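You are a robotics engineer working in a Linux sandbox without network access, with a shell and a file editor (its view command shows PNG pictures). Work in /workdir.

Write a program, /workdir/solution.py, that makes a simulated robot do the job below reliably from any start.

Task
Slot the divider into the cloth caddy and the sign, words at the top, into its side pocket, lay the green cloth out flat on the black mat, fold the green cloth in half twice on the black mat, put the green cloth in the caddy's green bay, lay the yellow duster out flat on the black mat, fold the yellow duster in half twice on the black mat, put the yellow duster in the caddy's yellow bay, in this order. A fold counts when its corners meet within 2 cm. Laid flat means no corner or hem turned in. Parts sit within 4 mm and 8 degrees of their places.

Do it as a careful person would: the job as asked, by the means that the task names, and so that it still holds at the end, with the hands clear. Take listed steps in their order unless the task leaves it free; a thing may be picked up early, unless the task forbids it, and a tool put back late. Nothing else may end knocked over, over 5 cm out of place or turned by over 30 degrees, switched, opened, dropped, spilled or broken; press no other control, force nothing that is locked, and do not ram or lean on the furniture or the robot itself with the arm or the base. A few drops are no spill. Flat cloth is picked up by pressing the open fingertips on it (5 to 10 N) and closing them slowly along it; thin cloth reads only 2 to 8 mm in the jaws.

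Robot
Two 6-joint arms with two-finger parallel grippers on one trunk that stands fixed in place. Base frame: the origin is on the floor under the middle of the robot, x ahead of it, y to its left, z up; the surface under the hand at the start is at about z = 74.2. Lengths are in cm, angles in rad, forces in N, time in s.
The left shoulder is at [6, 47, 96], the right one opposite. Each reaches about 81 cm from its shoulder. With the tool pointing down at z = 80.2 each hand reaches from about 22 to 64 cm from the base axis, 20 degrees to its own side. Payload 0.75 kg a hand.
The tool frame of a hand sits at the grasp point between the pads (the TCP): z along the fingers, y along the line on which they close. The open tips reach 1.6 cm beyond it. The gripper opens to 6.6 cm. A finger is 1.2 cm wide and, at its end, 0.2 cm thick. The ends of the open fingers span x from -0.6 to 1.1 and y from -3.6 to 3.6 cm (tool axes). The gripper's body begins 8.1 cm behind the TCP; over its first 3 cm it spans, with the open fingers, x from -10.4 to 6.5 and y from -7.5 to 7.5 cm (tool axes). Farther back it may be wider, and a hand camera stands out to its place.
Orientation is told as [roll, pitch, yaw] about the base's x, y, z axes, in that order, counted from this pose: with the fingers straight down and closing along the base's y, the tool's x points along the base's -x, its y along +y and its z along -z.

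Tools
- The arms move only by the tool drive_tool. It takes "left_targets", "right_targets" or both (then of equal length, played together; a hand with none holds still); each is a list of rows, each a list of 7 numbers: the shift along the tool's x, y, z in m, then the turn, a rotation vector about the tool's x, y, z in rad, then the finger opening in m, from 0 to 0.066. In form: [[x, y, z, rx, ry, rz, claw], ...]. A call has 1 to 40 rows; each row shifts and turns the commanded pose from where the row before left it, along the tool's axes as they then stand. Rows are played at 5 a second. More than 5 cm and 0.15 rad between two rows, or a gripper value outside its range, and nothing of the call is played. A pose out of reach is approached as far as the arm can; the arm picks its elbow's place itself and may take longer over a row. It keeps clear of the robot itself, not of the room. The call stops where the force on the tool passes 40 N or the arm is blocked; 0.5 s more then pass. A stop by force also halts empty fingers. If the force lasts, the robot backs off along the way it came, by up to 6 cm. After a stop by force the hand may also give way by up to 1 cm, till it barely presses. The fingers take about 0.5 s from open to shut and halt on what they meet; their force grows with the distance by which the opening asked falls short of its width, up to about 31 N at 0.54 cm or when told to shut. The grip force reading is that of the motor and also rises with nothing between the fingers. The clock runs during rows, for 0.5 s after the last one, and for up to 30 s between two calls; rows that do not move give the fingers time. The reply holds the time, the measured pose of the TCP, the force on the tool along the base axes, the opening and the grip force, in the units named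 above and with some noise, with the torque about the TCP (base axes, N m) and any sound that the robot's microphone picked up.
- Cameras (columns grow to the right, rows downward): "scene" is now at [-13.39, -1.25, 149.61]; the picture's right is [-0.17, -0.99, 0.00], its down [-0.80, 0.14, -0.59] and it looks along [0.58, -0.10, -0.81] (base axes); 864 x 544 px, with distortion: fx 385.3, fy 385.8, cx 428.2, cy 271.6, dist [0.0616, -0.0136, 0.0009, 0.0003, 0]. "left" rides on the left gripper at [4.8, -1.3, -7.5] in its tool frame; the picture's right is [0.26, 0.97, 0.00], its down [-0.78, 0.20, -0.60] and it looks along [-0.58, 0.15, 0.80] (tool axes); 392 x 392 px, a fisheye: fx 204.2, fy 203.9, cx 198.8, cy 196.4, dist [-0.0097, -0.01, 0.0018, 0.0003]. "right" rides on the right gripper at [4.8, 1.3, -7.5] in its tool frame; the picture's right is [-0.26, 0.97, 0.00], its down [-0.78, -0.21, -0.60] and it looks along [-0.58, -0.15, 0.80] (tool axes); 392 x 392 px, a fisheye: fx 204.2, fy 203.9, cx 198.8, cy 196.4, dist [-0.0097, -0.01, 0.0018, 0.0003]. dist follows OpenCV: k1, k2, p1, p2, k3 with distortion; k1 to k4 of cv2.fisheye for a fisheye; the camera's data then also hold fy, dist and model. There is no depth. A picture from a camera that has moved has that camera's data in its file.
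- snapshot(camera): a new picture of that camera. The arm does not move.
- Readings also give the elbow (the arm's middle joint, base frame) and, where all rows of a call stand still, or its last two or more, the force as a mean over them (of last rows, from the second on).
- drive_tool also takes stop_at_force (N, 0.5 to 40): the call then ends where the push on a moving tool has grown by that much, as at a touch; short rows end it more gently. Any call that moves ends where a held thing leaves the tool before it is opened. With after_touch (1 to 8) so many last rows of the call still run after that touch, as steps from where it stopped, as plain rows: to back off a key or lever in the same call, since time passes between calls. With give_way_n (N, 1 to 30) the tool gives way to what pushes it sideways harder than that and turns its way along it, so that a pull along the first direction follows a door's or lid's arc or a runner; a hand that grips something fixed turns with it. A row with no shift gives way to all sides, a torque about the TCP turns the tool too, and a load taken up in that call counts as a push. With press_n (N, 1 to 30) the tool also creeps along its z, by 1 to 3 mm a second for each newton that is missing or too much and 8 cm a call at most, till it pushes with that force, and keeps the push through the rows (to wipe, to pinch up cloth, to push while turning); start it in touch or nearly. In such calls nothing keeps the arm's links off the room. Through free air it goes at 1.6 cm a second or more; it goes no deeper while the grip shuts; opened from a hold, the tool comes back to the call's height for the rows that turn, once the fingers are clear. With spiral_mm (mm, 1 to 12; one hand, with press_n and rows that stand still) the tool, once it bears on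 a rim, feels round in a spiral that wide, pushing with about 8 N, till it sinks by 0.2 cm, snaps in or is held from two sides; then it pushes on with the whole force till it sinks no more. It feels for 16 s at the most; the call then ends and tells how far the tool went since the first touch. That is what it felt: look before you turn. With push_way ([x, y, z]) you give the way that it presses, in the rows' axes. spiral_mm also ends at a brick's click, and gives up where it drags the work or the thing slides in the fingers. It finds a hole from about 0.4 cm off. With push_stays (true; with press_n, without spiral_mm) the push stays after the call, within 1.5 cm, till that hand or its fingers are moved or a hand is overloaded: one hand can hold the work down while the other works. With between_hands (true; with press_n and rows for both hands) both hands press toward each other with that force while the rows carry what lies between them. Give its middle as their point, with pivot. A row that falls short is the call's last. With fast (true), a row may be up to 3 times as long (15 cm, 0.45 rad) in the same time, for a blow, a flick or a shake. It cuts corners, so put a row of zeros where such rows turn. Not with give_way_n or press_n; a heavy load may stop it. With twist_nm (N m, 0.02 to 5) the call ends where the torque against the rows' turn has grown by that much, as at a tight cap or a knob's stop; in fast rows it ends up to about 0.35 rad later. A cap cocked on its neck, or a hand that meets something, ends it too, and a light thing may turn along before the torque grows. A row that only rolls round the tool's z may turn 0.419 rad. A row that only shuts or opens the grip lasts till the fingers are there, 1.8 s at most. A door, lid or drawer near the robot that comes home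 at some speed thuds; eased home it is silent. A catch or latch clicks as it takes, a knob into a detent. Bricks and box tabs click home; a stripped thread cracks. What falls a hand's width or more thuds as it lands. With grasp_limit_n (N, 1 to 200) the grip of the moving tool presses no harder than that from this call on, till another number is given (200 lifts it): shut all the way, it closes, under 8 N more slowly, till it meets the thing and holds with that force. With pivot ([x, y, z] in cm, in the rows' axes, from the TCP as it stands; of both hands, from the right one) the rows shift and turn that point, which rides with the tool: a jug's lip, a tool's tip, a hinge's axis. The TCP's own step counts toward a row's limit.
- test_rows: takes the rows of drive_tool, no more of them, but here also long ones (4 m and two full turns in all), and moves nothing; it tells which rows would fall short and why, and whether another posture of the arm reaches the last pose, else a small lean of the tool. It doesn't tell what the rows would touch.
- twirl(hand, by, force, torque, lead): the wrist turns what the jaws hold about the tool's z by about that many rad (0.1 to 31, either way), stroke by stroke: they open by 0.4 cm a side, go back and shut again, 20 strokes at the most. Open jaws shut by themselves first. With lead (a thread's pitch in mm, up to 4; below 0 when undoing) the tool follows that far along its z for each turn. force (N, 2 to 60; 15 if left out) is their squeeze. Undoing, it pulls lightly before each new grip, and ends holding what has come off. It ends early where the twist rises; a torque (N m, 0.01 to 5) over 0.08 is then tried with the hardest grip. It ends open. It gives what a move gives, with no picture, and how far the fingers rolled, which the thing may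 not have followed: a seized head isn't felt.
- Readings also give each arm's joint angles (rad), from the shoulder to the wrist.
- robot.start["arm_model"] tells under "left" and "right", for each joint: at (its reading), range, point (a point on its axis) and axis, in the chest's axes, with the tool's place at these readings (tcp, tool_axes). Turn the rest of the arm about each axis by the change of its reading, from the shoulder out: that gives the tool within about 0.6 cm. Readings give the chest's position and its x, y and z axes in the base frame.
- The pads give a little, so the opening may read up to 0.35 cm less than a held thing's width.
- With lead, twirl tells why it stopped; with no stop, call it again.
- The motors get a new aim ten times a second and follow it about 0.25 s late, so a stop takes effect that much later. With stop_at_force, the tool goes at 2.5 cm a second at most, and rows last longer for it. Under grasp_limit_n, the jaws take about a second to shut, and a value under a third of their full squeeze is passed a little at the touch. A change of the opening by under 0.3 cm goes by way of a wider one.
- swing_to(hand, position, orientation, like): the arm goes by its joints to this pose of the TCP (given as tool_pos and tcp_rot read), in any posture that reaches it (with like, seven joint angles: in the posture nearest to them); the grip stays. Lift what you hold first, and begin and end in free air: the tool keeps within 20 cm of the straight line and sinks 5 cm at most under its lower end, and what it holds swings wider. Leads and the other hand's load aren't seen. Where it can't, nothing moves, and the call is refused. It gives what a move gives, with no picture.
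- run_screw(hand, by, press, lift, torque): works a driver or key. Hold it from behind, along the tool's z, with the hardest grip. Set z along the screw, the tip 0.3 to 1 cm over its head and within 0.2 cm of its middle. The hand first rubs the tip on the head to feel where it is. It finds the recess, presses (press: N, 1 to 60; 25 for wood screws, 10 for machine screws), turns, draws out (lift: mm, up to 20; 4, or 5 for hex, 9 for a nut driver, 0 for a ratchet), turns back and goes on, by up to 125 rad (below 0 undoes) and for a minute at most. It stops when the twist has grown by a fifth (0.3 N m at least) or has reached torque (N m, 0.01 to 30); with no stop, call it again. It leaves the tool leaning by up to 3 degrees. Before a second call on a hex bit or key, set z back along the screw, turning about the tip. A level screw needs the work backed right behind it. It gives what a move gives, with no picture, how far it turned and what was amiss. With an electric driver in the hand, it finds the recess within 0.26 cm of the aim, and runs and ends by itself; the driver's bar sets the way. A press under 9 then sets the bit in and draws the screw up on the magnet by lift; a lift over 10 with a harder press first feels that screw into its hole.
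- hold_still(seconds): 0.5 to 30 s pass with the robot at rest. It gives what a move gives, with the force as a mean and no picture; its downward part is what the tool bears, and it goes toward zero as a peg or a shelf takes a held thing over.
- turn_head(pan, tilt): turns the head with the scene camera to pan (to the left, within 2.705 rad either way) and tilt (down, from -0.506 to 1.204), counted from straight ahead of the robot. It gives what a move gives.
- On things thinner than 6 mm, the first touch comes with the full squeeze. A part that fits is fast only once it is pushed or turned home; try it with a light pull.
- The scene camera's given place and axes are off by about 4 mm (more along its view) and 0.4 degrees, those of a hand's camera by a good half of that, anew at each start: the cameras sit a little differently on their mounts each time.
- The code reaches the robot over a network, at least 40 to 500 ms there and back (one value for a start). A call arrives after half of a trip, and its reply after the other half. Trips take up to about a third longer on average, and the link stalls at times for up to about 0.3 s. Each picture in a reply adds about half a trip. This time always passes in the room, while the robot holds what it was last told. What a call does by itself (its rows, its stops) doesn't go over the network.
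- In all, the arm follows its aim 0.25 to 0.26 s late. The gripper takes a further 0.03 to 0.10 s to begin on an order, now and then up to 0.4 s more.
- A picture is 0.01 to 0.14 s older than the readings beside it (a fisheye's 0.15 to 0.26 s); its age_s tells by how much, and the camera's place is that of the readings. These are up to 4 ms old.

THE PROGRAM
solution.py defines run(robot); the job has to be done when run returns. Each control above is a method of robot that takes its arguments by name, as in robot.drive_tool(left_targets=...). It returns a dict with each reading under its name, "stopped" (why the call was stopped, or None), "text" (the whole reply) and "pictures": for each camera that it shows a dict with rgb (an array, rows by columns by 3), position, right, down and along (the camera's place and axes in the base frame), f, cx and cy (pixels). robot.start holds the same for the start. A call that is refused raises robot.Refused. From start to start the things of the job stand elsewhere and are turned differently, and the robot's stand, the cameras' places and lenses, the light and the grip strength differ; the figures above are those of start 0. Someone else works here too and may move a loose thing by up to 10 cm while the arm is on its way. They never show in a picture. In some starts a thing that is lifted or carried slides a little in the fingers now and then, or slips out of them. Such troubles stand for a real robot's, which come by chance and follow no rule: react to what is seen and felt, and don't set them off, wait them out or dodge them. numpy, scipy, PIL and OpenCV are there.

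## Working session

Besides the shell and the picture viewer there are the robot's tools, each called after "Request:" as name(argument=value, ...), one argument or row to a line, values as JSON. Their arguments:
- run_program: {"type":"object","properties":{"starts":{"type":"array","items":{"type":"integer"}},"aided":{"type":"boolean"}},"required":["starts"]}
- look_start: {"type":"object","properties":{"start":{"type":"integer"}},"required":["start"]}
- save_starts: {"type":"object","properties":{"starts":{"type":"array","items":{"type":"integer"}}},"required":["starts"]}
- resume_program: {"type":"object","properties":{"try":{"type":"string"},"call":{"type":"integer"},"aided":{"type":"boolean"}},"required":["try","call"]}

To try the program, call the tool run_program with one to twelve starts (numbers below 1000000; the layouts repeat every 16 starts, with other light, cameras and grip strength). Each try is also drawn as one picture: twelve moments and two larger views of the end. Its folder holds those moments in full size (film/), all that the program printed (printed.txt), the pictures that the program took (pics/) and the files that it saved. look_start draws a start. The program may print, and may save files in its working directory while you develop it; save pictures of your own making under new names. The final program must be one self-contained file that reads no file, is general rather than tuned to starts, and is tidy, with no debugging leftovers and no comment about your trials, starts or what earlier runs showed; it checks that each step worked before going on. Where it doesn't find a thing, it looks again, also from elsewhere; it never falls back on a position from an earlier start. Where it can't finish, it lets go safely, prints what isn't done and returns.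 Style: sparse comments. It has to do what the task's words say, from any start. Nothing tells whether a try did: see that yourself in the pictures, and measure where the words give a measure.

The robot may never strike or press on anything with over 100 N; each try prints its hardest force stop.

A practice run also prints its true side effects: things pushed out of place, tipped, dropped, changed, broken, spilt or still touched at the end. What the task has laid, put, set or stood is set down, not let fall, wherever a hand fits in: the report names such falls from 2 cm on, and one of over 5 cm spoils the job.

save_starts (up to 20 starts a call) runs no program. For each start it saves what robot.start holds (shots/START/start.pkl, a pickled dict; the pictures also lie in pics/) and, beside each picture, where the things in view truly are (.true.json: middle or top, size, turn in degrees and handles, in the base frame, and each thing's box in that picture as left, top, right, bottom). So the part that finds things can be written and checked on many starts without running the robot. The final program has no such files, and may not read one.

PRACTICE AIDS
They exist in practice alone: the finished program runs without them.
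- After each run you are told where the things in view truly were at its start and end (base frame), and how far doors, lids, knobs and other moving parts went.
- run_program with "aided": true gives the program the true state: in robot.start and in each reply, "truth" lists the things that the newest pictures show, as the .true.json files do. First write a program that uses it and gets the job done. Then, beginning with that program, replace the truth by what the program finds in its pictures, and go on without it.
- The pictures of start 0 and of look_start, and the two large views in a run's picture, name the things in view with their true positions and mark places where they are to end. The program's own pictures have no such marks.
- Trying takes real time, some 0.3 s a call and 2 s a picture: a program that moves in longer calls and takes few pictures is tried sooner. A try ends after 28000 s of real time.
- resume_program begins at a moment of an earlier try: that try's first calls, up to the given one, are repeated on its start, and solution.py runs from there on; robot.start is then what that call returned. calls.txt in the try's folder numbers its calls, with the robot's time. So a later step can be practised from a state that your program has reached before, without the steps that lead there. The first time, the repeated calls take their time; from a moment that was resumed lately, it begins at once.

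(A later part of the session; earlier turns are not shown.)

```bash
cd /workdir; cat src/i_fold.py; cat dev/dbg.py; cat dev/p_k.py
```

```text
class Folder:
    """Folds by pinching along the middle: the halves hang together and are drawn down onto the mat."""

    def __init__(self, spreader):
        self.spreader, self.hands, self.world, self.rig = spreader, spreader.hands, spreader.world, spreader.rig
        self.colour, self.side, self.thickness = spreader.colour, spreader.side, spreader.thickness

    @staticmethod
    def box(outline, side):
        """The outline's four corners, anticlockwise, beginning with the two that lie towards side."""
        points = cv2.boxPoints(cv2.minAreaRect(outline.points.astype(np.float32)))
        points = sorted(points, key=lambda p: wrap(angle_of(p - outline.centre) - angle_of(side) - np.pi / 2))
        corners = [outline.corner_near(p, 2.0) for p in points]
        return np.array([p if c is None else c.xy for p, c in zip(points, corners)])

    def release(self, arms, under=-UP, opening=2.4):
        """Opens the hands without moving the finger under the spine, and draws them back along the fingers."""
        paths = {}
        for arm in arms:
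            here = arm.goal
            way = here.axes[:, 1] * -np.sign(here.axes[:, 1] @ under)
            opened = here.shifted(at(way, abs(way[2])) * opening / 2, opening)
            paths[arm] = [opened, opened.shifted(-3 * here.axes[:, 2]), opened.shifted(-4 * here.axes[:, 2] + 3 * UP, opening + 1.5)]
        self.hands.held.clear()
        self.hands.insist(paths, 8, grip_speed=4, grasp_limit_n=200)

    def middle_pinches(self, corners, inset=2.2):
        near_right, far_right, far_left, near_left = corners
        # the half that ends on top comes out longer, and the other one is to show under it
        share = 0.5 - (0.3 + 0.7 * self.thickness) / self.side
        left, right = near_left + share * (far_left - near_left), near_right + share * (far_right - near_right)
        along = unit(left - right)
        return self.hands.together(*(self.hands.ridge_pinches(arm, at(end - arm.side * inset * along, SURFACE), -arm.side * along, 16, X.open1)
                                     for arm, end in zip(self.rig.arms, (left, right))))

    def fold_once(self, outline, pinches):
        hands, spreader, length = self.hands, self.spreader, self.side / 2 - 1.5
        span = norm(pinches[0].pose.tip - pinches[1].pose.tip) - 0.3
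        hands.take(pinches, outline, self.colour, X.force1, exact=True)
        DBG_note(self, 'nip1')
        facings = hands.hang(np.array([spreader.near + 6, spreader.middle, SURFACE + length + 3]), span)
        middle = max(self.world.mat.pos[1] - 3.9, -4.0)
        way = hands.over_edge(length, spreader.near + length - 0.4 - 0.17 * middle, 1.3)
        pairs = [hands.pair(np.array([x, middle, z]), span, facings, cant=0.45 * cant) for x, z, cant in way]
        hands.both(pairs[:1], 12, rest=3)
        hands.both(pairs[1:], 10, rest=1)
        DBG_note(self, 'laid1')
        self.release(self.rig.arms)

    def cross_pinches(self, outline):
        """Two ridges across the halved cloth, so close together that the left hand leans over the right one's camera."""
        hands, corners = self.hands, self.box(outline, heading(0.0))
        hem, along = corners[2:].mean(0), unit(left_of(corners[3] - corners[2]))
        along *= np.sign(along[0])
        depth = np.median(outline.between_rims(hem, along), 0)
        # the half that ends on top comes out longer, most of all at the hem
        for inset, short in ((0, 0), (-0.4, 0), (0, -0.4), (-0.4, -0.4), (0.4, -0.5), (-0.8, 0.4), (-0.8, -0.5), (-0.9, 1.0), (0.9, -0.7)):
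            near, far = (at(hem + x * along - (X.bias * self.thickness + aside) * left_of(along), SURFACE + self.thickness)
                         for x, aside in ((depth[0] + X.inset + inset, X.aside), (depth[1] - X.far - short, 0.0)))
            pair = hands.together(hands.ridge_pinches(self.rig.left, near, along, 16, X.opening, (0.45, 0.55, 0.63), [0]),
                                  hands.ridge_pinches(self.rig.right, far, along, 16, X.opening, (0.15, 0.07, 0.0, -0.08, -0.16, -0.24), [0]), 2.5)
            if pair:
                P('M   cross', inset, short, depth)
                return pair
        raise Mishap("the cloth is out of reach")

    def fold_again(self, outline):
        hands, arms, length = self.hands, self.rig.arms, self.side / 2 - 1.5
        near, far = pinches = self.cross_pinches(outline)
        P('M   leans', [round(float(np.arcsin(p.pose.axes[0, 2])), 2) for p in pinches], *[np.round(p.pose.tip[:2], 1) for p in pinches])
        hands.hover({near.arm: near.pose.shifted(at(-2.9 * near.along, HOVER)), far.arm: far.pose.raised(HOVER)})
        hands.reach_for(pinches, outline, self.colour, True)
        DBG_rec(self, 'touch2')
        stopped = hands.nip(pinches, 6 + 53 * self.thickness)
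        DBG_rec(self, 'nip2')
        hands.held.update({p.arm: p for p in pinches})
        hands.check(stopped)
        start = level((near.pose.tip + far.pose.tip) / 2, near.pose.tip[2], angle_of(near.along))
        # any pull between the hands would draw the inner layer out of the fingers
        slack = max(norm(near.pose.tip - far.pose.tip) - hands.span(), 0) + X.slk
        holds = {p.arm: (start.inverse() @ p.pose).shifted([p.arm.side * slack / 2, 0, 0]) for p in pinches}

        def carried(frames):
            return {arm: [(frame @ hold).opened(0.0) for frame in frames] for arm, hold in holds.items()}

        nearest = self.spreader.near + length + 0.5
        ends = np.arange(np.clip(self.world.bay(self.colour).pos[0] + 5, nearest, nearest + X.out), nearest - 1, -1.5)
        for end, cant, y in product(ends, (0.55, 0.45, 0.35, 0.25, 0.12), np.maximum((-4, -6, -2, 0), self.world.mat.pos[1] - 5.5)):
            frames = [Pose([x, y, z], turn([0, share * (cant if x > 35 else 0.45), 0]) @ turn(-UP * np.pi / 2))
                      for x, z, share in hands.over_edge(length, end, 1.3 + 2 * self.thickness)]
            if all(arm.reaches(*path[-2:], slack=0.3) and hands.room(arm, path[-1]) > 1 for arm, path in carried(frames).items()):
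                break
        P('M   bar', end, cant, y)
        lifted = start.shifted([-2, -1, length + 3 - self.thickness])
        turning = [level(lifted.pos + share ** 2 * (frames[0].pos - lifted.pos), lifted.pos[2], start.yaw - share * (np.pi / 2 + start.yaw))
                   for share in (0.2, 0.4, 0.6, 0.8)]
        hands.carry(carried([start.raised(2.5), lifted]), 10, rest=1, grasp_limit_n=X.sq)
        self.rig.settle(*arms, within=0.4, angle=0.04, rounds=1)
        DBG_rec(self, 'lift2')
        hands.carry(carried([*turning, frames[0]]), 12, rest=3)
        DBG_rec(self, 'hang2'); DBG_shot(self, near.arm, 'hang2')
        hands.carry(carried(frames[1:]), 10, rest=1)
        DBG_rec(self, 'laid2')
        self.release(arms)

    def take_vertex(self, outline, arm):
        """Where the two folds meet, one fingertip holds the cloth down while the other gathers all its layers."""
        hands, corners = self.hands, cv2.boxPoints(cv2.minAreaRect(outline.points.astype(np.float32)))
        vertex = max(corners, key=lambda p: p @ self.outward)
        inward = unit(corners.mean(0) - vertex)
        rim, opening, cant = outline.rim(vertex, inward), X.vbite + 1.1, X.scoop * self.thickness
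        if rim is None:
            raise Mishap("the folds do not meet")
        tip = at(rim + inward * (X.vbite - opening / 2 * np.cos(cant)), SURFACE + opening / 2 * np.sin(cant))
        _, pose = next(hands.fitting(arm, tip, angle_of(-left_of(inward)), opening, cant), (0, None))
        if pose is None:
            raise Mishap("the cloth is out of reach")
        pinch = Pinch(arm, pose, rim, 12)
        hands.reach_for([pinch], outline, self.colour, False)
        DBG_shot(self, arm, 're1')
        stopped = hands.nip([pinch], X.scforce, {arm: at(-inward * np.cos(cant), np.sin(cant)) / 2})
        DBG_shot(self, arm, 're2'); DBG_rec(self, 'nip3')
        hands.grasped([pinch], stopped)
        P('M   vertex', arm.width, round(norm(rim - vertex), 1))
        return inward

    def relay(self, outline, comb):
        hands, arm, height = self.hands, self.rig.right, 1.3 + 2 * self.thickness
        inward, length = self.take_vertex(outline, arm), 19.8 - X.vbite
        here, my = arm.goal, self.world.mat.pos[1]
        up = arm.reaching(at(here.tip[:2] + 0.7 * length * inward, SURFACE + length + 4), here.facing, 0.1, 0.0, 0.0)
        if comb:
            self.outward = heading(0.0)
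            path = [arm.reaching(np.array([x, max(my - 8, -9), z]), np.pi / 2, 0.1, 0.5 * cant - 0.2 * (x > 45), 0.0)
                    for x, z, cant in hands.over_edge(length, self.spreader.near + length - 1.5, height)]
        else:
            self.outward = heading(-np.pi / 4)
            frame = level((46, my - 9), SURFACE, np.pi / 4)
            path = [arm.reaching(frame @ [0, y, z], frame.yaw, 0.1, cant, 0.0) for y, z, cant in (
                (length + 4, length + 3, 0.0), (length - 1, length - 2, 0.3), (0.6 * length, 0.58 * length, 0.5), (0.3 * length, 0.25 * length, 0.5), (0, height, X.ecant))]
        hands.carry({arm: [up, path[0]]}, 10, rest=5)
        DBG_note(self, 'hang3')
        hands.carry({arm: path[1:]}, 9, rest=1)
        DBG_note(self, 'laid3')
        self.release([arm], under=at(self.outward, 0.0))

    def stow(self, outline):
        """Draws the cloth over a corner of its bay's rim and down into the bay."""
        hands, arm, height = self.hands, self.rig.right, 1.3 + 2 * self.thickness
        inward, length = self.take_vertex(outline, arm), 19.8 - X.vbite
        here, bay = arm.goal, self.world.bay(self.colour) @ level((0, 0), 0.0, np.pi / 4)
        end, top = X.vend + X.vbite, X.top or length + 4
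        path = [arm.reaching(at(here.tip[:2] + 0.03 * top ** 2 * inward, SURFACE + top), here.facing, 0.1, 0.0, 0.0)]
        path += [arm.reaching(bay @ [0, y, z], bay.yaw, 0.15, cant, 0.0) for y, z, cant in (
            (18, top, 0.2), (11, X.tow, X.tcant), (end + 0.55 * length, 0.7 * X.tow, X.tcant), (end + 0.2 * length, 5, 0.6 * X.tcant), (end, height, 0.08))]
        P('M   stow', 'room', [round(hands.room(arm, p), 1) for p in path], path[-1].axes[:, 2])
        hands.carry({arm: path[:2]}, 10, rest=3)
        DBG_note(self, 'hang3')
        hands.carry({arm: path[2:]}, 8, rest=1)
        DBG_note(self, 'laid3')
        self.release([arm], under=-bay.axes[:, 1])

    def neat(self, outline, folds):
        """Whether the outline is that of the cloth so often folded, with its corners together."""
        short, long = sorted(cv2.minAreaRect(outline.points.astype(np.float32))[1])
        half = self.side / 2
        P('   neat', folds, round(short, 2), round(long, 2), round(outline.area / short / long, 3))
        if folds == 1:
            return half - 1 < short < half + X.f1 and abs(long - self.side) < 1.5 and outline.area > 0.88 * short * long
        return half - 1 < short and long < half + X.f2 and outline.area > 0.85 * short * long

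    def from_above(self, xy, z):
        """The cloth around xy as the right hand sees it, or None."""
        hands, arm = self.hands, self.rig.right
        turns = (hand_axes(arm.bearing(xy), lean) for lean in np.arange(-0.15, 0.8, 0.1))
        poses = [Pose(at(xy, z) - axes @ [2.3, 1.3, 20.5], axes, OPEN) for axes in turns]
        hands.hover({arm: next(filter(arm.reaches, poses), poses[-1])})
        view, plan = self.world.close_up(arm, learn=False), Plan(xy - 19, xy + 19, 0.25)
        found = blobs(morph(hands.seen(view, self.colour, plan, z) > 0.45, cv2.MORPH_CLOSE, 1), 700)
        outline = Outline(plan, ndi.binary_fill_holes(found[0]), z) if found else None
        DBG_above(self, view, plan, z, outline)
        return outline

    def stowed(self):
        bay = self.world.bay(self.colour)
        outline = self.from_above(bay.pos[:2], bay.pos[2] + 3 * self.thickness)
        measure(self, 'stow', outline)
        return outline is not None and self.neat(outline, 2) and np.abs(bay.inverse() @ at(outline.points, 0.0))[:, :2].max() < BAY_SIZE / 2 + 0.6

    def work(self):
        """Lays the cloth out, folds it twice and stows it; each step is checked, and a poor one is made again."""
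        hands, spreader, folds, retries = self.hands, self.spreader, 0, 0
        for _ in range(X.looks):
            try:
                outline = hands.look(self.colour, 0.15 + folds * self.thickness)
                if ROBOT[0].time > X.until: raise Trouble('time')
                if folds:
                    measure(self, 'f%d' % folds, outline)
                if folds == 2 and not self.neat(outline, 2):
                    folds, retries = 1, retries + 1
                if folds and (retries > 2 or not self.neat(outline, folds) or not self.world.on_mat(outline, 0.5 + 3 * (folds == 2))):
                    P('M   AGAIN')
                    folds = retries = 0
                if folds == 0:
                    corners = spreader.work_on(outline)
                    pinches = corners is not None and self.middle_pinches(corners)
                    if pinches:
                        folds, spreader.smoothed = 1, 0
                        self.fold_once(outline, pinches)
                    elif corners is not None:
                        spreader.open_further(outline)
                elif folds == 1:
                    folds, self.outward = 2, heading(-np.pi / 4)
                    self.fold_again(outline)
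                else:
                    retries += 1
                    above = self.from_above(outline.centre, SURFACE + 3 * self.thickness) or outline
                    measure(self, 'f2h', above)
                    if X.ops:
                        op, retries = X.ops.pop(0), 0
                        P('M   OP', op)
                        self.relay(above, op)
                        continue
                    self.stow(above)
                    if self.stowed() or X.once:
                        return
                    folds = 0
            except Mishap as mishap:
                P('M   mishap', ROBOT[0].n, str(mishap)[:60])
                hands.recover() if folds else spreader.carry_on()
        raise Trouble("it is not folded and in its bay")


import pickle, time, os, json
np.set_printoptions(precision=2, suppress=True, linewidth=170, legacy='1.25')
def P(*a):
    with open('log.txt','a') as f: print(*a, file=f)
class _Counting:
    def __init__(self,robot): self._r=robot; self.n=0; self.truth={}; self.start=robot.start; self.Refused=robot.Refused; self.time=robot.start.get('time',0)
    def __getattr__(self,name):
        f=getattr(self._r,name)
        def g(**k):
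            self.n+=1
            r=f(**k)
            self.time=r.get('time',self.time)
            for t in r.get('truth') or []: self.truth[t['name']]=t
            return r
        return g
ROBOT=[None]; VERBOSE=False
def guarded(fn):
    def run(robot):
        import traceback
        ROBOT[0]=_Counting(robot)
        try: fn(ROBOT[0])
        except Exception: P(traceback.format_exc()); print('CRASH')
    return run
class _Pk(pickle.Pickler):
    def persistent_id(self,o):
        if isinstance(o,type) and globals().get(o.__name__) is o: return 'C'+o.__name__
        if o is ROBOT[0]: return 'R'
class _Un(pickle.Unpickler):
    def persistent_load(self,p): return ROBOT[0] if p=='R' else globals()[p[1:]]
def checkpoint(w,tag=''):
    n=ROBOT[0].n
    w.rig.reply={k:v for k,v in w.rig.reply.items() if k!='pictures'}
    with open(f'ck{n}.pkl','wb') as f: _Pk(f).dump((w,n,ROBOT[0].truth))
    if tag: P('CHECKPOINT',n,tag,'t',ROBOT[0].time)
def restore():
    run,n=open('/workdir/dev/resume.txt').read().split()
    w,n,ROBOT[0].truth=_Un(open(f'/workdir/runs/{run}/ck{n}.pkl','rb')).load()
    ROBOT[0].n=n
    return w
def T(name):
    t=ROBOT[0].truth.get({GREEN:'green cloth',YELLOW:'yellow duster'}.get(name,name))
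    return t
def corners(name):
    t=T(name); return None if t is None else np.array(t['own_corners'])
_cu=World.close_up
def close_up(self,arm,*a,**k):
    v=_cu(self,arm,*a,**k); VERBOSE and P('   close_up',ROBOT[0].n,arm.name,v.fitted,v.surprise[:3],np.degrees(v.surprise[3:])); return v
World.close_up=close_up
_k=[0]
def save(name,im):
    _k[0]+=1; cv2.imwrite(f'd{ROBOT[0].n:03d}_{_k[0]:02d}_{name}.png',np.ascontiguousarray(im[:,:,::-1]))
def dots(im,px,c=(255,0,255),r=1):
    for q in np.reshape(px,(-1,2)):
        if abs(q).max()<5000: cv2.circle(im,(int(round(q[0])),int(round(q[1]))),r,c,-1)
    return im
_play=Rig.play
def play(self,paths,*a,**k):
    r=_play(self,paths,*a,**k)
    x=[l for l in self.reply['text'].split('\n') if not l.startswith(('left_','right_','chest','head','time','stops so')) and 'joints allow' not in l and "row's line" not in l]
    if x: P('   !',ROBOT[0].n,self.reply['time'],x)
    return r
Rig.play=play
if 'Fitter' in globals():
    _ih=Fitter.in_hand
    def in_hand(self,arm,plate,held):
        h,v=_ih(self,arm,plate,held)
        if h is not None:
            P('   in_hand',h.pos,held.twist_to(h)*[1,1,1,57,57,57],arm.width)
            pose=v.tool@h; save('held',dots(v.rgb.copy(),v.project(pose@plate.edges(pose,v.pos).points)))
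        else: P('   LOST',arm.width)
        return h,v
    Fitter.in_hand=in_hand
WALL=time.time()
_ov=World.overview
def overview(self):
    self.last=_ov(self); return self.last
World.overview=overview
def my_corners(w,c):
    t=T(c); m=T('black mat')
    if t is None or m is None: return None
    return np.array(t['own_corners'])+at(w.mat.pos[:2]-np.array(m['top'])[:2],0.0)
def DBG_look(h,colour,o,tag='look'):
    w=h.world; v=w.last; t=T(colour)
    P('LOOK',ROBOT[0].n,'t',ROBOT[0].time,'wall',round(time.time()-WALL),'held',[a.name for a in h.held],'area',o and round(o.area/28**2,2),t and (t['lies_open'],t['own_corners']))
    if o is None: return
    P('    ',[(tuple(np.round(q.xy,1).tolist()),round(np.degrees(q.angle)),round(q.quality,2)) for q in o.corners])
    sub=Plan(o.centre-23,o.centre+23,46/320); im=sample(v.rgb,v.project(at(sub.xy,SURFACE))).copy()
    for q in o.corners: cv2.circle(im,tuple(int(x) for x in sub.cell(q.xy)[::-1]),int(3+6*q.quality),(255,0,0),1)
    c=my_corners(w,colour)
    if c is not None: dots(im,sub.cell(c)[:,::-1],r=2)
    save(tag,im[::-1,::-1]); keep(v,c,colour,tag)
    w.last=None; checkpoint(TOP[0])
TOP=[None]
def keep(v,c,colour,tag):
    with open(f'h{ROBOT[0].n:03d}_{tag}.pkl','wb') as f: pickle.dump(({k:x for k,x in v.__dict__.items() if k!='tool'},c,colour),f)
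def DBG_aim(view,point,o,shift):
    im=view.rgb.copy(); dots(im,view.project(at(o.points[::2]+shift,o.z)),r=0)
    dots(im,view.project(at(point+shift,SURFACE)),(255,0,0),3)
    save('aim',im[:320,36:356])
def DBG_shot(f,arm,tag):
    v=f.world.view(arm.name); save(tag,v.rgb[:320,36:356][::-1,::-1]); keep(v,my_corners(f.world,f.colour),f.colour,tag+arm.name)
def record(f,tag,**k):
    c=my_corners(f.world,f.colour)
    d=dict(tag=tag,n=ROBOT[0].n,t=ROBOT[0].time,colour='gy'[f.colour==YELLOW],c=None if c is None else np.round(c,2).tolist(),X={k:getattr(X,k) for k in VARY},tips=[np.round(a.pose.tip,2).tolist() for a in f.rig.arms],w=[a.width for a in f.rig.arms],**k)
    with open('rec.jsonl','a') as g: print(json.dumps(d),file=g)
def DBG_note(f,tag):
    w=f.world; v=w.overview(); c=my_corners(w,f.colour); w.last=None
    im=v.rgb.copy()
    if c is not None: dots(im,v.project(c))
    save(tag,im[130:450,290:610]); record(f,tag)
def DBG_hand(sp,arm,tag):
    v=sp.world.close_up(arm,learn=False); keep(v,my_corners(sp.world,sp.colour),sp.colour,tag+arm.name)
    save(tag,v.rgb[:320,36:356][::-1,::-1])
START=int(re.findall(r'start(\d+)',os.getcwd()+'start0')[0])
def DBG_rec(f,tag):
    f.world.overview(); f.world.last=None; record(f,tag)
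class X: vbite=3.6; vend=-10.0; top=0; ops=[]; open1=4.0; force1=11; aside=0.2; off=0; ridge=0; ropen=4.4; rflap=1.2; rforce=16; unforce=7; tcant=0.5; ecant=0.3; touch=0.52; force=24; opening=6.4; inset=2.0; far=2.0; slk=0.6; sq=200; farforce=24; out=0; scoop=0.9; scforce=5; tow=10; scant=0.08; until=9999; once=0; bite=3.2; twice=0; slack=0.4; bias=2.1; limit=0; rows=0; iron=11; short=1.3; smooth=1; accept=2.0; f1=2.2; f2=3.0; looks=14
Pose.push=0.0; VARY={}
def variant():
    q=open('/workdir/dev/queue.txt').read().split('\n'); open('/workdir/dev/queue.txt','w').write('\n'.join(q[1:]))
    open('/workdir/dev/resume.txt','w').write(' '.join(q[0].split()[:2]))
    for kv in q[0].split()[2:]: k,v=kv.split('='); setattr(X,k,eval(v))
    P('M VARIANT',q[0])
def measure(f,tag,o=None):
    c=my_corners(f.world,f.colour); t=T(f.colour)
    if c is None: return
    box=None if o is None else np.round(sorted(cv2.minAreaRect(o.points.astype(np.float32))[1]),1)
    if tag[:4]=='flat': r='open %.2f sides %s z %s'%(t['lies_open'],np.round([norm(c[k]-c[k-1]) for k in range(4)],1),np.round(c[:,2]-74.2,1))
    elif tag=='f1':
        pairs=min((((0,1),(2,3)),((0,3),(1,2))),key=lambda p:sum(norm(c[a]-c[b]) for a,b in p))
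        pairs=sorted([sorted([c[a],c[b]],key=lambda q:q[2]) for a,b in pairs],key=lambda p:-p[0][1])
        r='WORST %.1f '%max(norm(a-b) for a,b in pairs)+' '.join(str(np.round(b-a,1)) for a,b in pairs)
    else:
        d=c[np.argsort(c[:,2])]
        r='XY %.1f 3d %.1f '%(max(norm((a-b)[:2]) for a in c for b in c),max(norm(a-b) for a in c for b in c))+' '.join(str(np.round(q-d[0],1)) for q in d[1:])
    ref=f.world.mat.pos if tag!='stow' else f.world.bay(f.colour).pos
    P('M','gy'[f.colour==YELLOW],tag,ROBOT[0].n,'t%d'%ROBOT[0].time,r,'box',box,'at',np.round((c.mean(0)-ref)[:2],1))
    record(f,tag,box=None if box is None else box.tolist())
def DBG_above(f,v,plan,z,o):
    c=my_corners(f.world,f.colour); keep(v,c,f.colour,'above')
    sub=Plan(plan.low+6,plan.low+32,26/320); im=sample(v.rgb,v.project(at(sub.xy,z))).copy()
    if o is not None: dots(im,sub.cell(o.points[::2])[:,::-1],(255,0,0),0)
    if c is not None: dots(im,sub.cell(v.on_plane(v.project(c),z))[:,::-1],r=2)
    save('above',im[::-1,::-1])
def DBG_plate(f,arm,tag,v=None,plate=None):
    v=v or f.world.view(arm.name); im=v.rgb.copy()
    if plate is not None: dots(im,v.project(plate.pose@plate.edges(plate.pose,v.pos).points))
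    save(tag,im)
def cloth(h,colour):
    f=TOP[0]=Folder(Spreader(h,colour,28.0,0.3 if colour==GREEN else 0.15))
    f.work(); P('M DONE',ROBOT[0].time)
VARY.update(vbite=0,top=0,tow=0,tcant=0,scforce=0)
@guarded
def run(robot):
    rig=Rig(robot); w=World(rig); rig.park(); w.survey(); w.calibrate(); f=Fitter(w); j=START-112
    for p in f.plates:
        try: f.place(p)
        except Exception as e: P('M FAILED',repr(e)); rig.park()
    P('M PLATES',ROBOT[0].time)
    h=Hands(w); X.until=1250; X.once=1; X.f2=5; X.looks=40
    for k in range(9):
        n=j+k//2*7
        X.ops=[[],[0,1],[1,0]][n%3]; X.top,X.tow=((0,13),(10,9))[n//3%2]; X.vbite=(3.2,4.2)[n//6%2]; X.tcant=0.4
        P('M CYCLE',k,X.ops,{k:getattr(X,k) for k in VARY})
        cloth(h,(GREEN,YELLOW)[k%2])
```

```bash
cd /workdir; cat src/h_spread.py; cat src/f_outline.py
```

```text
class Spreader:
    """Opens a cloth out: what trails when it is drawn over the mat is always one of its corners or hems."""

    def __init__(self, hands, colour, side, thickness):
        self.hands, self.world, self.rig = hands, hands.world, hands.rig
        self.colour, self.side, self.thickness = colour, side, thickness
        mat = self.world.mat.pos
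        self.near = mat[0] - MAT_SIZE[0] / 2 + 2.0
        self.middle = mat[1] + np.clip(-mat[1], -1.5, 1.5)
        self.rng = np.random.default_rng(0)
        self.doubtful, self.share, self.stale, self.smoothed, self.crosswise = [], 0.0, 0, 0, False

    def square(self, outline):
        """The corners of the spread cloth, anticlockwise from the near right one, and by how much each falls short."""
        box = cv2.boxPoints(cv2.minAreaRect(outline.points.astype(np.float32)))
        box = np.array(sorted(box, key=lambda p: angle_of(p - outline.centre)), float)
        sides = np.linalg.norm(box - np.roll(box, 1, 0), axis=1)
        short = -outline.inside(box)
        P('   square', round(outline.area / self.side ** 2, 3), sides[:2], short, self.world.on_mat(outline))
        spread = outline.area > 0.92 * self.side ** 2 and np.abs(sides - self.side).max() < 1.8 and short.max() < 3
        return (box, short) if spread and self.world.on_mat(outline, 0.5) else (None, None)

    @staticmethod
    def bulge(outline, a, b):
        return np.abs((outline.between(a, b) - a.xy) @ left_of(unit(b.xy - a.xy))).max()

    def hems(self, outline):
        """Pairs of corners that seem to be the ends of one hem, the likeliest first."""
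        found = []
        for a, b in product(outline.corners, repeat=2):
            length = norm(a.xy - b.xy) / self.side
            if 0.72 < length < 1.07 and len(outline.between(a, b)) * outline.plan.step < 1.25 * length * self.side:
                nearness = left_of(unit(b.xy - a.xy))[0]
                score = a.quality + b.quality + 0.2 * abs(nearness) - 3 * max(0.97 - length, 0) - 0.15 * self.bulge(outline, a, b)
                score -= 0.5 * sum(norm(c.xy - xy) < 6 for c in (a, b) for xy in self.doubtful)
                if score > 0.3 and (nearness > -0.5 or not self.hands.held):
                    found.append((score + self.rng.uniform(0, 0.1), a, b))
        return sorted(found, key=lambda f: -f[0])

    def hem_pinches(self, outline):
        hands, rig = self.hands, self.rig
        held, hands.held, pair = hands.held, {}, None
        for score, a, b in self.hems(outline)[:3]:
            P('   hem', round(score, 2), a.xy, b.xy)
            left, right = (a, b) if a.xy[1] > b.xy[1] else (b, a)
            pair = pair or hands.together(hands.edge_pinches(rig.left, outline, left, left is a),
                                          hands.edge_pinches(rig.right, outline, right, right is a))
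        hands.held = held
        return pair

    def tip_pinch(self, arm, outline, depth, partner=None):
        """A pinch at the corner that lies farthest by the measure depth."""
        farthest = max((depth(c.xy) for c in outline.corners), default=0)
        found = []
        for corner in outline.corners:
            # seen from the head, raised folds look like corners on the far side
            hidden = max(-corner.inward @ unit(corner.xy), 0) * (outline.area < 0.4 * self.side ** 2 and partner is None)
            cost = 0.4 * (farthest - depth(corner.xy)) - corner.sharpness + hidden + self.rng.uniform(0, 0.2)
            # held exactly on its diagonal, a cloth hides one free corner under the other
            opposite = partner is not None and norm(corner.xy - partner) > self.side + 6.5
            for ahead in (True, False) if cost < 2 else ():
                options = {"offsets": (5.0, 6.0, 4.0)} if opposite else {}
                for pinch in self.hands.edge_pinches(arm, outline, corner, ahead, **options)[:1]:
                    towards = 0 if partner is None else pinch.along @ unit(partner - pinch.point)
                    found.append((cost + 0.6 * pinch.cost - 0.5 * towards, pinch))
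        return min(found, key=lambda f: f[0])[1] if found else None

    def take_one_layer(self, pinches, outline):
        """Where an edge pinch has caught several layers, a light one farther in takes only the top one."""
        hands, again = self.hands, []
        hands.take(pinches, outline, self.colour)
        for p in pinches:
            pose = p.pose.shifted(-2.2 * p.outer * unit(at(p.pose.axes[:, 1], 0.0)) + at(p.along, 0.0) * 1.5)
            if p.arm.width > 0.18 + 1.3 * self.thickness and p.arm.reaches(pose) and hands.room(p.arm, pose) > 0.8:
                again.append(Pinch(p.arm, pose, p.point, 0.0, p.along))
                again[-1].outer, again[-1].offset, again[-1].bite = p.outer, p.offset + 1.5, 5.7
        if again:
            hands.let_go(*(p.arm for p in again))
            hands.take(again, outline, self.colour, 8.0 + 2 * (self.share > 0.8))

    def any_pinch(self, outline):
        """A pinch somewhere on the cloth, for when no corner can be had."""
        hands, plan = self.hands, outline.plan
        spots = plan.xy[outline.field > min(2.5, 0.6 * outline.field.max())]
        for spot in spots[self.rng.permutation(len(spots))[:25]]:
            for arm, yaw in product(self.rig.arms, (0.0, np.pi / 2)):
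                pinches = hands.ridge_pinches(arm, at(spot, SURFACE + 0.9), heading(self.world.caddy.yaw + yaw), 0.0, 5.5)
                if pinches and spot[0] > self.world.edge + 3:
                    return pinches[0]
        raise Mishap("the cloth is out of reach")

    def trail(self, arm):
        """One hand lets the cloth hang free and draws it out along the table."""
        hands, here, x = self.hands, arm.goal, self.near + 7.5
        top = self.side * 1.41
        if arm is self.rig.left:
            first, way = max(self.world.mat.pos[1] - 12, -12), ((0, top), (14, top - 14), (28, 12), (38, 4), (44, 2))
        else:
            first, way = self.world.mat.pos[1] + 10, ((-6, top), (0, top - 10), (-8, 14), (-16, 4), (-19, 2))
        tips = [np.array([x, first + y, SURFACE + z]) for y, z in way]
        tips = [at(here.tip + share * (tips[0] - here.tip), SURFACE + z) for share, z in ((0.1, 16), (0.5, top - 5))] + tips
        path = [arm.reaching(tips[0], here.facing)]
        path += [arm.reaching(tip, -arm.side * max(abs(arm.bearing(tip)), 0.9), 0.15) for tip in tips[1:]]
        hands.carry({arm: path[:3]}, 20, rest=4)
        hands.carry({arm: path[3:]}, 20)
        self.crosswise = False
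        if arm is self.rig.right:
            hands.let_go(arm)

    def spread(self):
        """Both hands let the cloth hang free, pull it taut and draw it onto the mat."""
        hands, arms = self.hands, self.rig.arms
        span = norm(arms[0].goal.tip - arms[1].goal.tip) - 0.3
        hang = np.array([self.near + 6, self.middle, SURFACE + self.side + 3])
        facings = hands.hang(hang, span)
        while span < 1.41 * self.side - 2:
            span += 2.0
            hands.both([hands.pair(hang, span, facings)], 8, rest=1)
            P('   span', round(span, 1), round(hands.span(), 1))
            if span - hands.span() > 0.8:
                break
        span = hands.span() - 0.6
        is_hem = abs(span + sum(p.offset for p in hands.held.values()) - self.side) < 3
        length = np.interp(span, [self.side - 2, 1.41 * self.side - 5], [self.side - 1.5, 0.75 * self.side])
        # a pinched hem stays turned in unless it leads the way
        leading = np.array([hands.held[arm].outer * arm.goal.axes[0, 1] for arm in arms])
        towards = is_hem and (leading < 0).all()
        if towards:
            end = self.near + 1.5
            way = [(end + x, SURFACE + z, cant) for x, z, cant in (
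                (length + 4, length + 2, -1), (length - 1, length - 2, -1), (0.6 * length, 0.58 * length, -1),
                (0.3 * length, 0.22 * length, -0.6), (3, 2.5, 0), (0, 1.2, 0))]
        else:
            end = self.near + length + 0.8
            way = [(x, z, cant * (x < end - 5)) for x, z, cant in hands.over_edge(length, end, 1.2)]
        middle = self.middle - is_hem * (hands.held[arms[0]].offset - hands.held[arms[1]].offset) / 2
        while middle < self.middle + 8 and hands.room(arms[1], hands.pair(at([end, middle], SURFACE), span, facings)[1].opened(4.5)) < 1.0:
            middle += 0.5
        pairs = [hands.pair(np.array([x, middle, z]), span, facings, cant=0.3 * cant) for x, z, cant in way]
        P('   spread', round(span, 1), 'hem', is_hem, 'leading', leading, 'middle', middle)
        hands.both(pairs[:1], 15, rest=3)
        hands.both(pairs[1:], [20] * (len(pairs) - 2) + [10])
        self.doubtful = [arm.goal.tip[:2] for arm, lead in zip(arms, leading) if (lead < 0) != towards]
        self.crosswise = not is_hem
        if is_hem:
            hands.let_go(*arms)

    def strokes(self, arm, corner, centre):
        """Ways of stroking out over a corner, the best first."""
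        for skew in (0.0, 0.3, -0.3, 0.55, -0.55):
            outward = heading(angle_of(corner - centre) + skew)
            start = corner + 1.9 * unit(centre - corner) - 3.0 * outward
            found = []
            for p in self.hands.ridge_pinches(arm, at(start, SURFACE), left_of(outward), 0.0, 0.6, cant=-X.scant):
                end, p.along = p.pose.shifted(at(2.8 * outward, 0.0), 6.2), outward
                if self.hands.room(arm, end) > 0.5 and arm.reaches(end):
                    found.append(p)
            if found:
                break
        return found

    def smooth(self, outline, corners, short):
        for pair in ((3, 0), (2, 1)):
            options = [self.strokes(arm, corners[k], corners.mean(0)) for arm, k in zip(self.rig.arms, pair) if short[k] > X.short]
            pinches = len(options) > 1 and self.hands.together(*options) or [found[0] for found in options if found][:1]
            P('   smooth', [len(found) for found in options], len(pinches))
            if pinches:
                self.hands.stroke(pinches, outline, self.colour)

    def open_further(self, outline):
        hands, rig, held = self.hands, self.rig, list(self.hands.held)
        self.share = share = outline.area / self.side ** 2
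        self.smoothed = 0
        self.stale = 0 if share > 0.8 else self.stale
        pinches = self.hem_pinches(outline) if share > 0.48 and len(held) != 1 and self.stale < 2 else None
        if pinches:
            self.stale += 1
            hands.let_go(*held)
            self.take_one_layer(pinches, outline)
            return self.spread()
        if held:
            keeper = min(held[::-1], key=lambda arm: hands.held[arm].offset > 3.5 or not hands.held[arm].outer)
            hold = keeper.goal.tip[:2]
            hands.let_go(*(arm for arm in held if arm is not keeper))
            pinch = self.tip_pinch(rig.other(keeper), outline, (lambda xy: -xy[0]) if self.crosswise else lambda xy: norm(xy - hold), hold)
            if pinch is None or norm(pinch.point - hold) < 14 or len(hands.missed) > 1:
                return hands.let_go(keeper)
            self.take_one_layer([pinch], outline) if self.crosswise else hands.take([pinch], outline, self.colour)
            return self.spread()
        self.stale = 0
        pinch = len(hands.missed) < 3 and self.tip_pinch(rig.left, outline, lambda xy: 0.0)
        if pinch and share > 0.4:
            self.take_one_layer([pinch], outline)
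        else:
            pinch = pinch or self.any_pinch(outline)
            hands.take([pinch], outline, self.colour)
        return self.trail(pinch.arm)

    def carry_on(self):
        """After a mishap: a corner that is still held is kept for the next step."""
        hands = self.hands
        try:
            hands.lift_free()
            if len(hands.held) == 1:
                arm, = hands.held
                if arm.goal.tip[2] > SURFACE + 5:
                    hands.stand_by()
                    return self.trail(arm)
                if self.share < 0.6:
                    return
        except Mishap:
            pass
        hands.recover()

    def work_on(self, outline):
        """Takes the next step towards a flat cloth; gives its corners once it is."""
        corners, short = (None, None) if self.hands.held else self.square(outline)
        if corners is not None:
            measure(TOP[0], 'flat%d' % self.smoothed, outline); P('M   short', short)
            if short.max() > X.short and self.smoothed < X.smooth:
                self.smoothed += 1
                return self.smooth(outline, corners, short)
            if short.max() < X.accept:
                return corners
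        self.open_further(outline)
        return None


class Corner:
    """A convex point of an outline, with the directions of the edges that leave it."""

    def __init__(self, outline, index):
        self.index = index
        lines, bend = [], 0.0
        for way in (1, -1):
            points = outline.stretch(index + 3 * way, index + 15 * way)
            middle = points.mean(0)
            _, spread, axes = np.linalg.svd(points - middle)
            lines.append((middle, axes[0] * np.sign(axes[0] @ (points[-1] - points[0]))))
            bend += spread[1] / np.sqrt(len(points))
        (a, self.ahead), (b, self.behind) = lines
        self.angle = float(np.arccos(np.clip(self.ahead @ self.behind, -1, 1)))
        self.xy = outline.points[index]
        meet = a + self.ahead * np.linalg.lstsq(np.c_[self.ahead, -self.behind], b - a, rcond=None)[0][0]
        blunt = norm(meet - self.xy)
        if blunt < 0.8:
            self.xy = meet
        self.inward = unit(self.ahead + self.behind)
        self.quality = float(np.exp(-((self.angle - np.pi / 2) / 0.4) ** 2 - (blunt / 0.9) ** 2 - (bend / 0.25) ** 2))
        self.sharpness = float(np.clip((2.2 - outline.wedge(index)) / 0.8, 0, 1))


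class Outline:
    """A cloth seen from above; its points run anticlockwise, a grid step apart."""

    def __init__(self, plan, mask, z):
        self.plan, self.mask, self.z = plan, mask, z
        self.area = mask.sum() * plan.step ** 2
        self.centre = plan.xy[mask].mean(0)
        self.field = plan.distance(~mask) - plan.distance(mask)
        rim = max(cv2.findContours(mask.astype(np.uint8), cv2.RETR_EXTERNAL, cv2.CHAIN_APPROX_NONE)[0], key=len)
        points = ndi.gaussian_filter1d(plan.low + rim[:, 0, ::-1] * plan.step, 1.0, axis=0, mode="wrap")
        if cv2.contourArea(points.astype(np.float32), True) < 0:
            points = points[::-1]
        points = np.vstack([points, points[:1]])
        way = np.r_[0, np.cumsum(np.linalg.norm(np.diff(points, axis=0), axis=1))]
        self.points = np.stack([np.interp(np.arange(0, way[-1], plan.step), way, p) for p in points.T], 1)
        into, onward = self.points - np.roll(self.points, 8, 0), np.roll(self.points, -8, 0) - self.points
        turning = wrap(np.arctan2(onward[:, 1], onward[:, 0]) - np.arctan2(into[:, 1], into[:, 0]))
        peaks = (turning == ndi.maximum_filter1d(turning, 15, mode="wrap")) & (turning > 0.45)
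        self.corners = [Corner(self, int(k)) for k in np.flatnonzero(peaks)]

    def stretch(self, first, last):
        way = 1 if last >= first else -1
        return self.points[np.arange(first, last + way, way) % len(self.points)]

    def wedge(self, index):
        a, tip, b = self.points[(index + np.array([-8, 0, 8])) % len(self.points)]
        return float(np.arccos(np.clip(unit(a - tip) @ unit(b - tip), -1, 1)))

    def corner_near(self, xy, within=3.0):
        near = [c for c in self.corners if norm(c.xy - xy) < within]
        return min(near, key=lambda c: norm(c.xy - xy) - 2 * c.sharpness, default=None)

    def between(self, a, b):
        return self.stretch(a.index, a.index + (b.index - a.index) % len(self.points))

    def inside(self, xy):
        """Distance from the rim, negative outside."""
        return self.plan.value(self.field, xy, -9.0)

    def between_rims(self, xy, way):
        """How far along way from xy the cloth begins and ends, on a few lines side by side."""
        steps = np.arange(-30, 30, 0.1)
        lines = (self.inside(xy + aside * left_of(way) + np.outer(steps, way)).ravel() > 0 for aside in np.arange(-3, 3.1, 1.0))
        return np.array([steps[line][[0, -1]] for line in lines if line.any()])

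    def rim(self, xy, inward):
        """Where a line coming inward past xy first meets the cloth."""
        line = xy + np.outer(np.arange(-3.5, 4, 0.1), inward)
        depth = self.inside(line)
        enters = np.flatnonzero((depth[:-1] <= 0) & (depth[1:] > 0))
        return line[enters[0]] + 0.05 * inward if len(enters) else None


def cloth_share(view, colour):
    """For each pixel, how much of it the cloth covers; NaN where the fingers hide the view."""
    rgb = view.rgb.astype(np.float32) * (TABLE_COLOUR / view.balance).astype(np.float32)
    rough = view.classes == colour
    core, rest = morph(rough, cv2.MORPH_ERODE, 1), ~morph(rough, cv2.MORPH_DILATE, 1) & (view.classes > 0)

    def nearby(where):
        weight = cv2.GaussianBlur(where.astype(np.float32), (0, 0), 1.5)[..., None]
        return cv2.GaussianBlur(rgb * where[..., None], (0, 0), 1.5) / np.maximum(weight, 1e-4), weight[..., 0] > 0.01

    (cloth, has_cloth), (ground, has_ground) = nearby(core), nearby(rest)
    share = ((rgb - ground) * (cloth - ground)).sum(-1) / np.maximum(((cloth - ground) ** 2).sum(-1), 1)
    share = np.where(has_cloth & has_ground & ~core & ~rest, np.clip(share, 0, 1), rough)
    return np.where(view.classes > 0, share, np.nan).astype(np.float32)
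```

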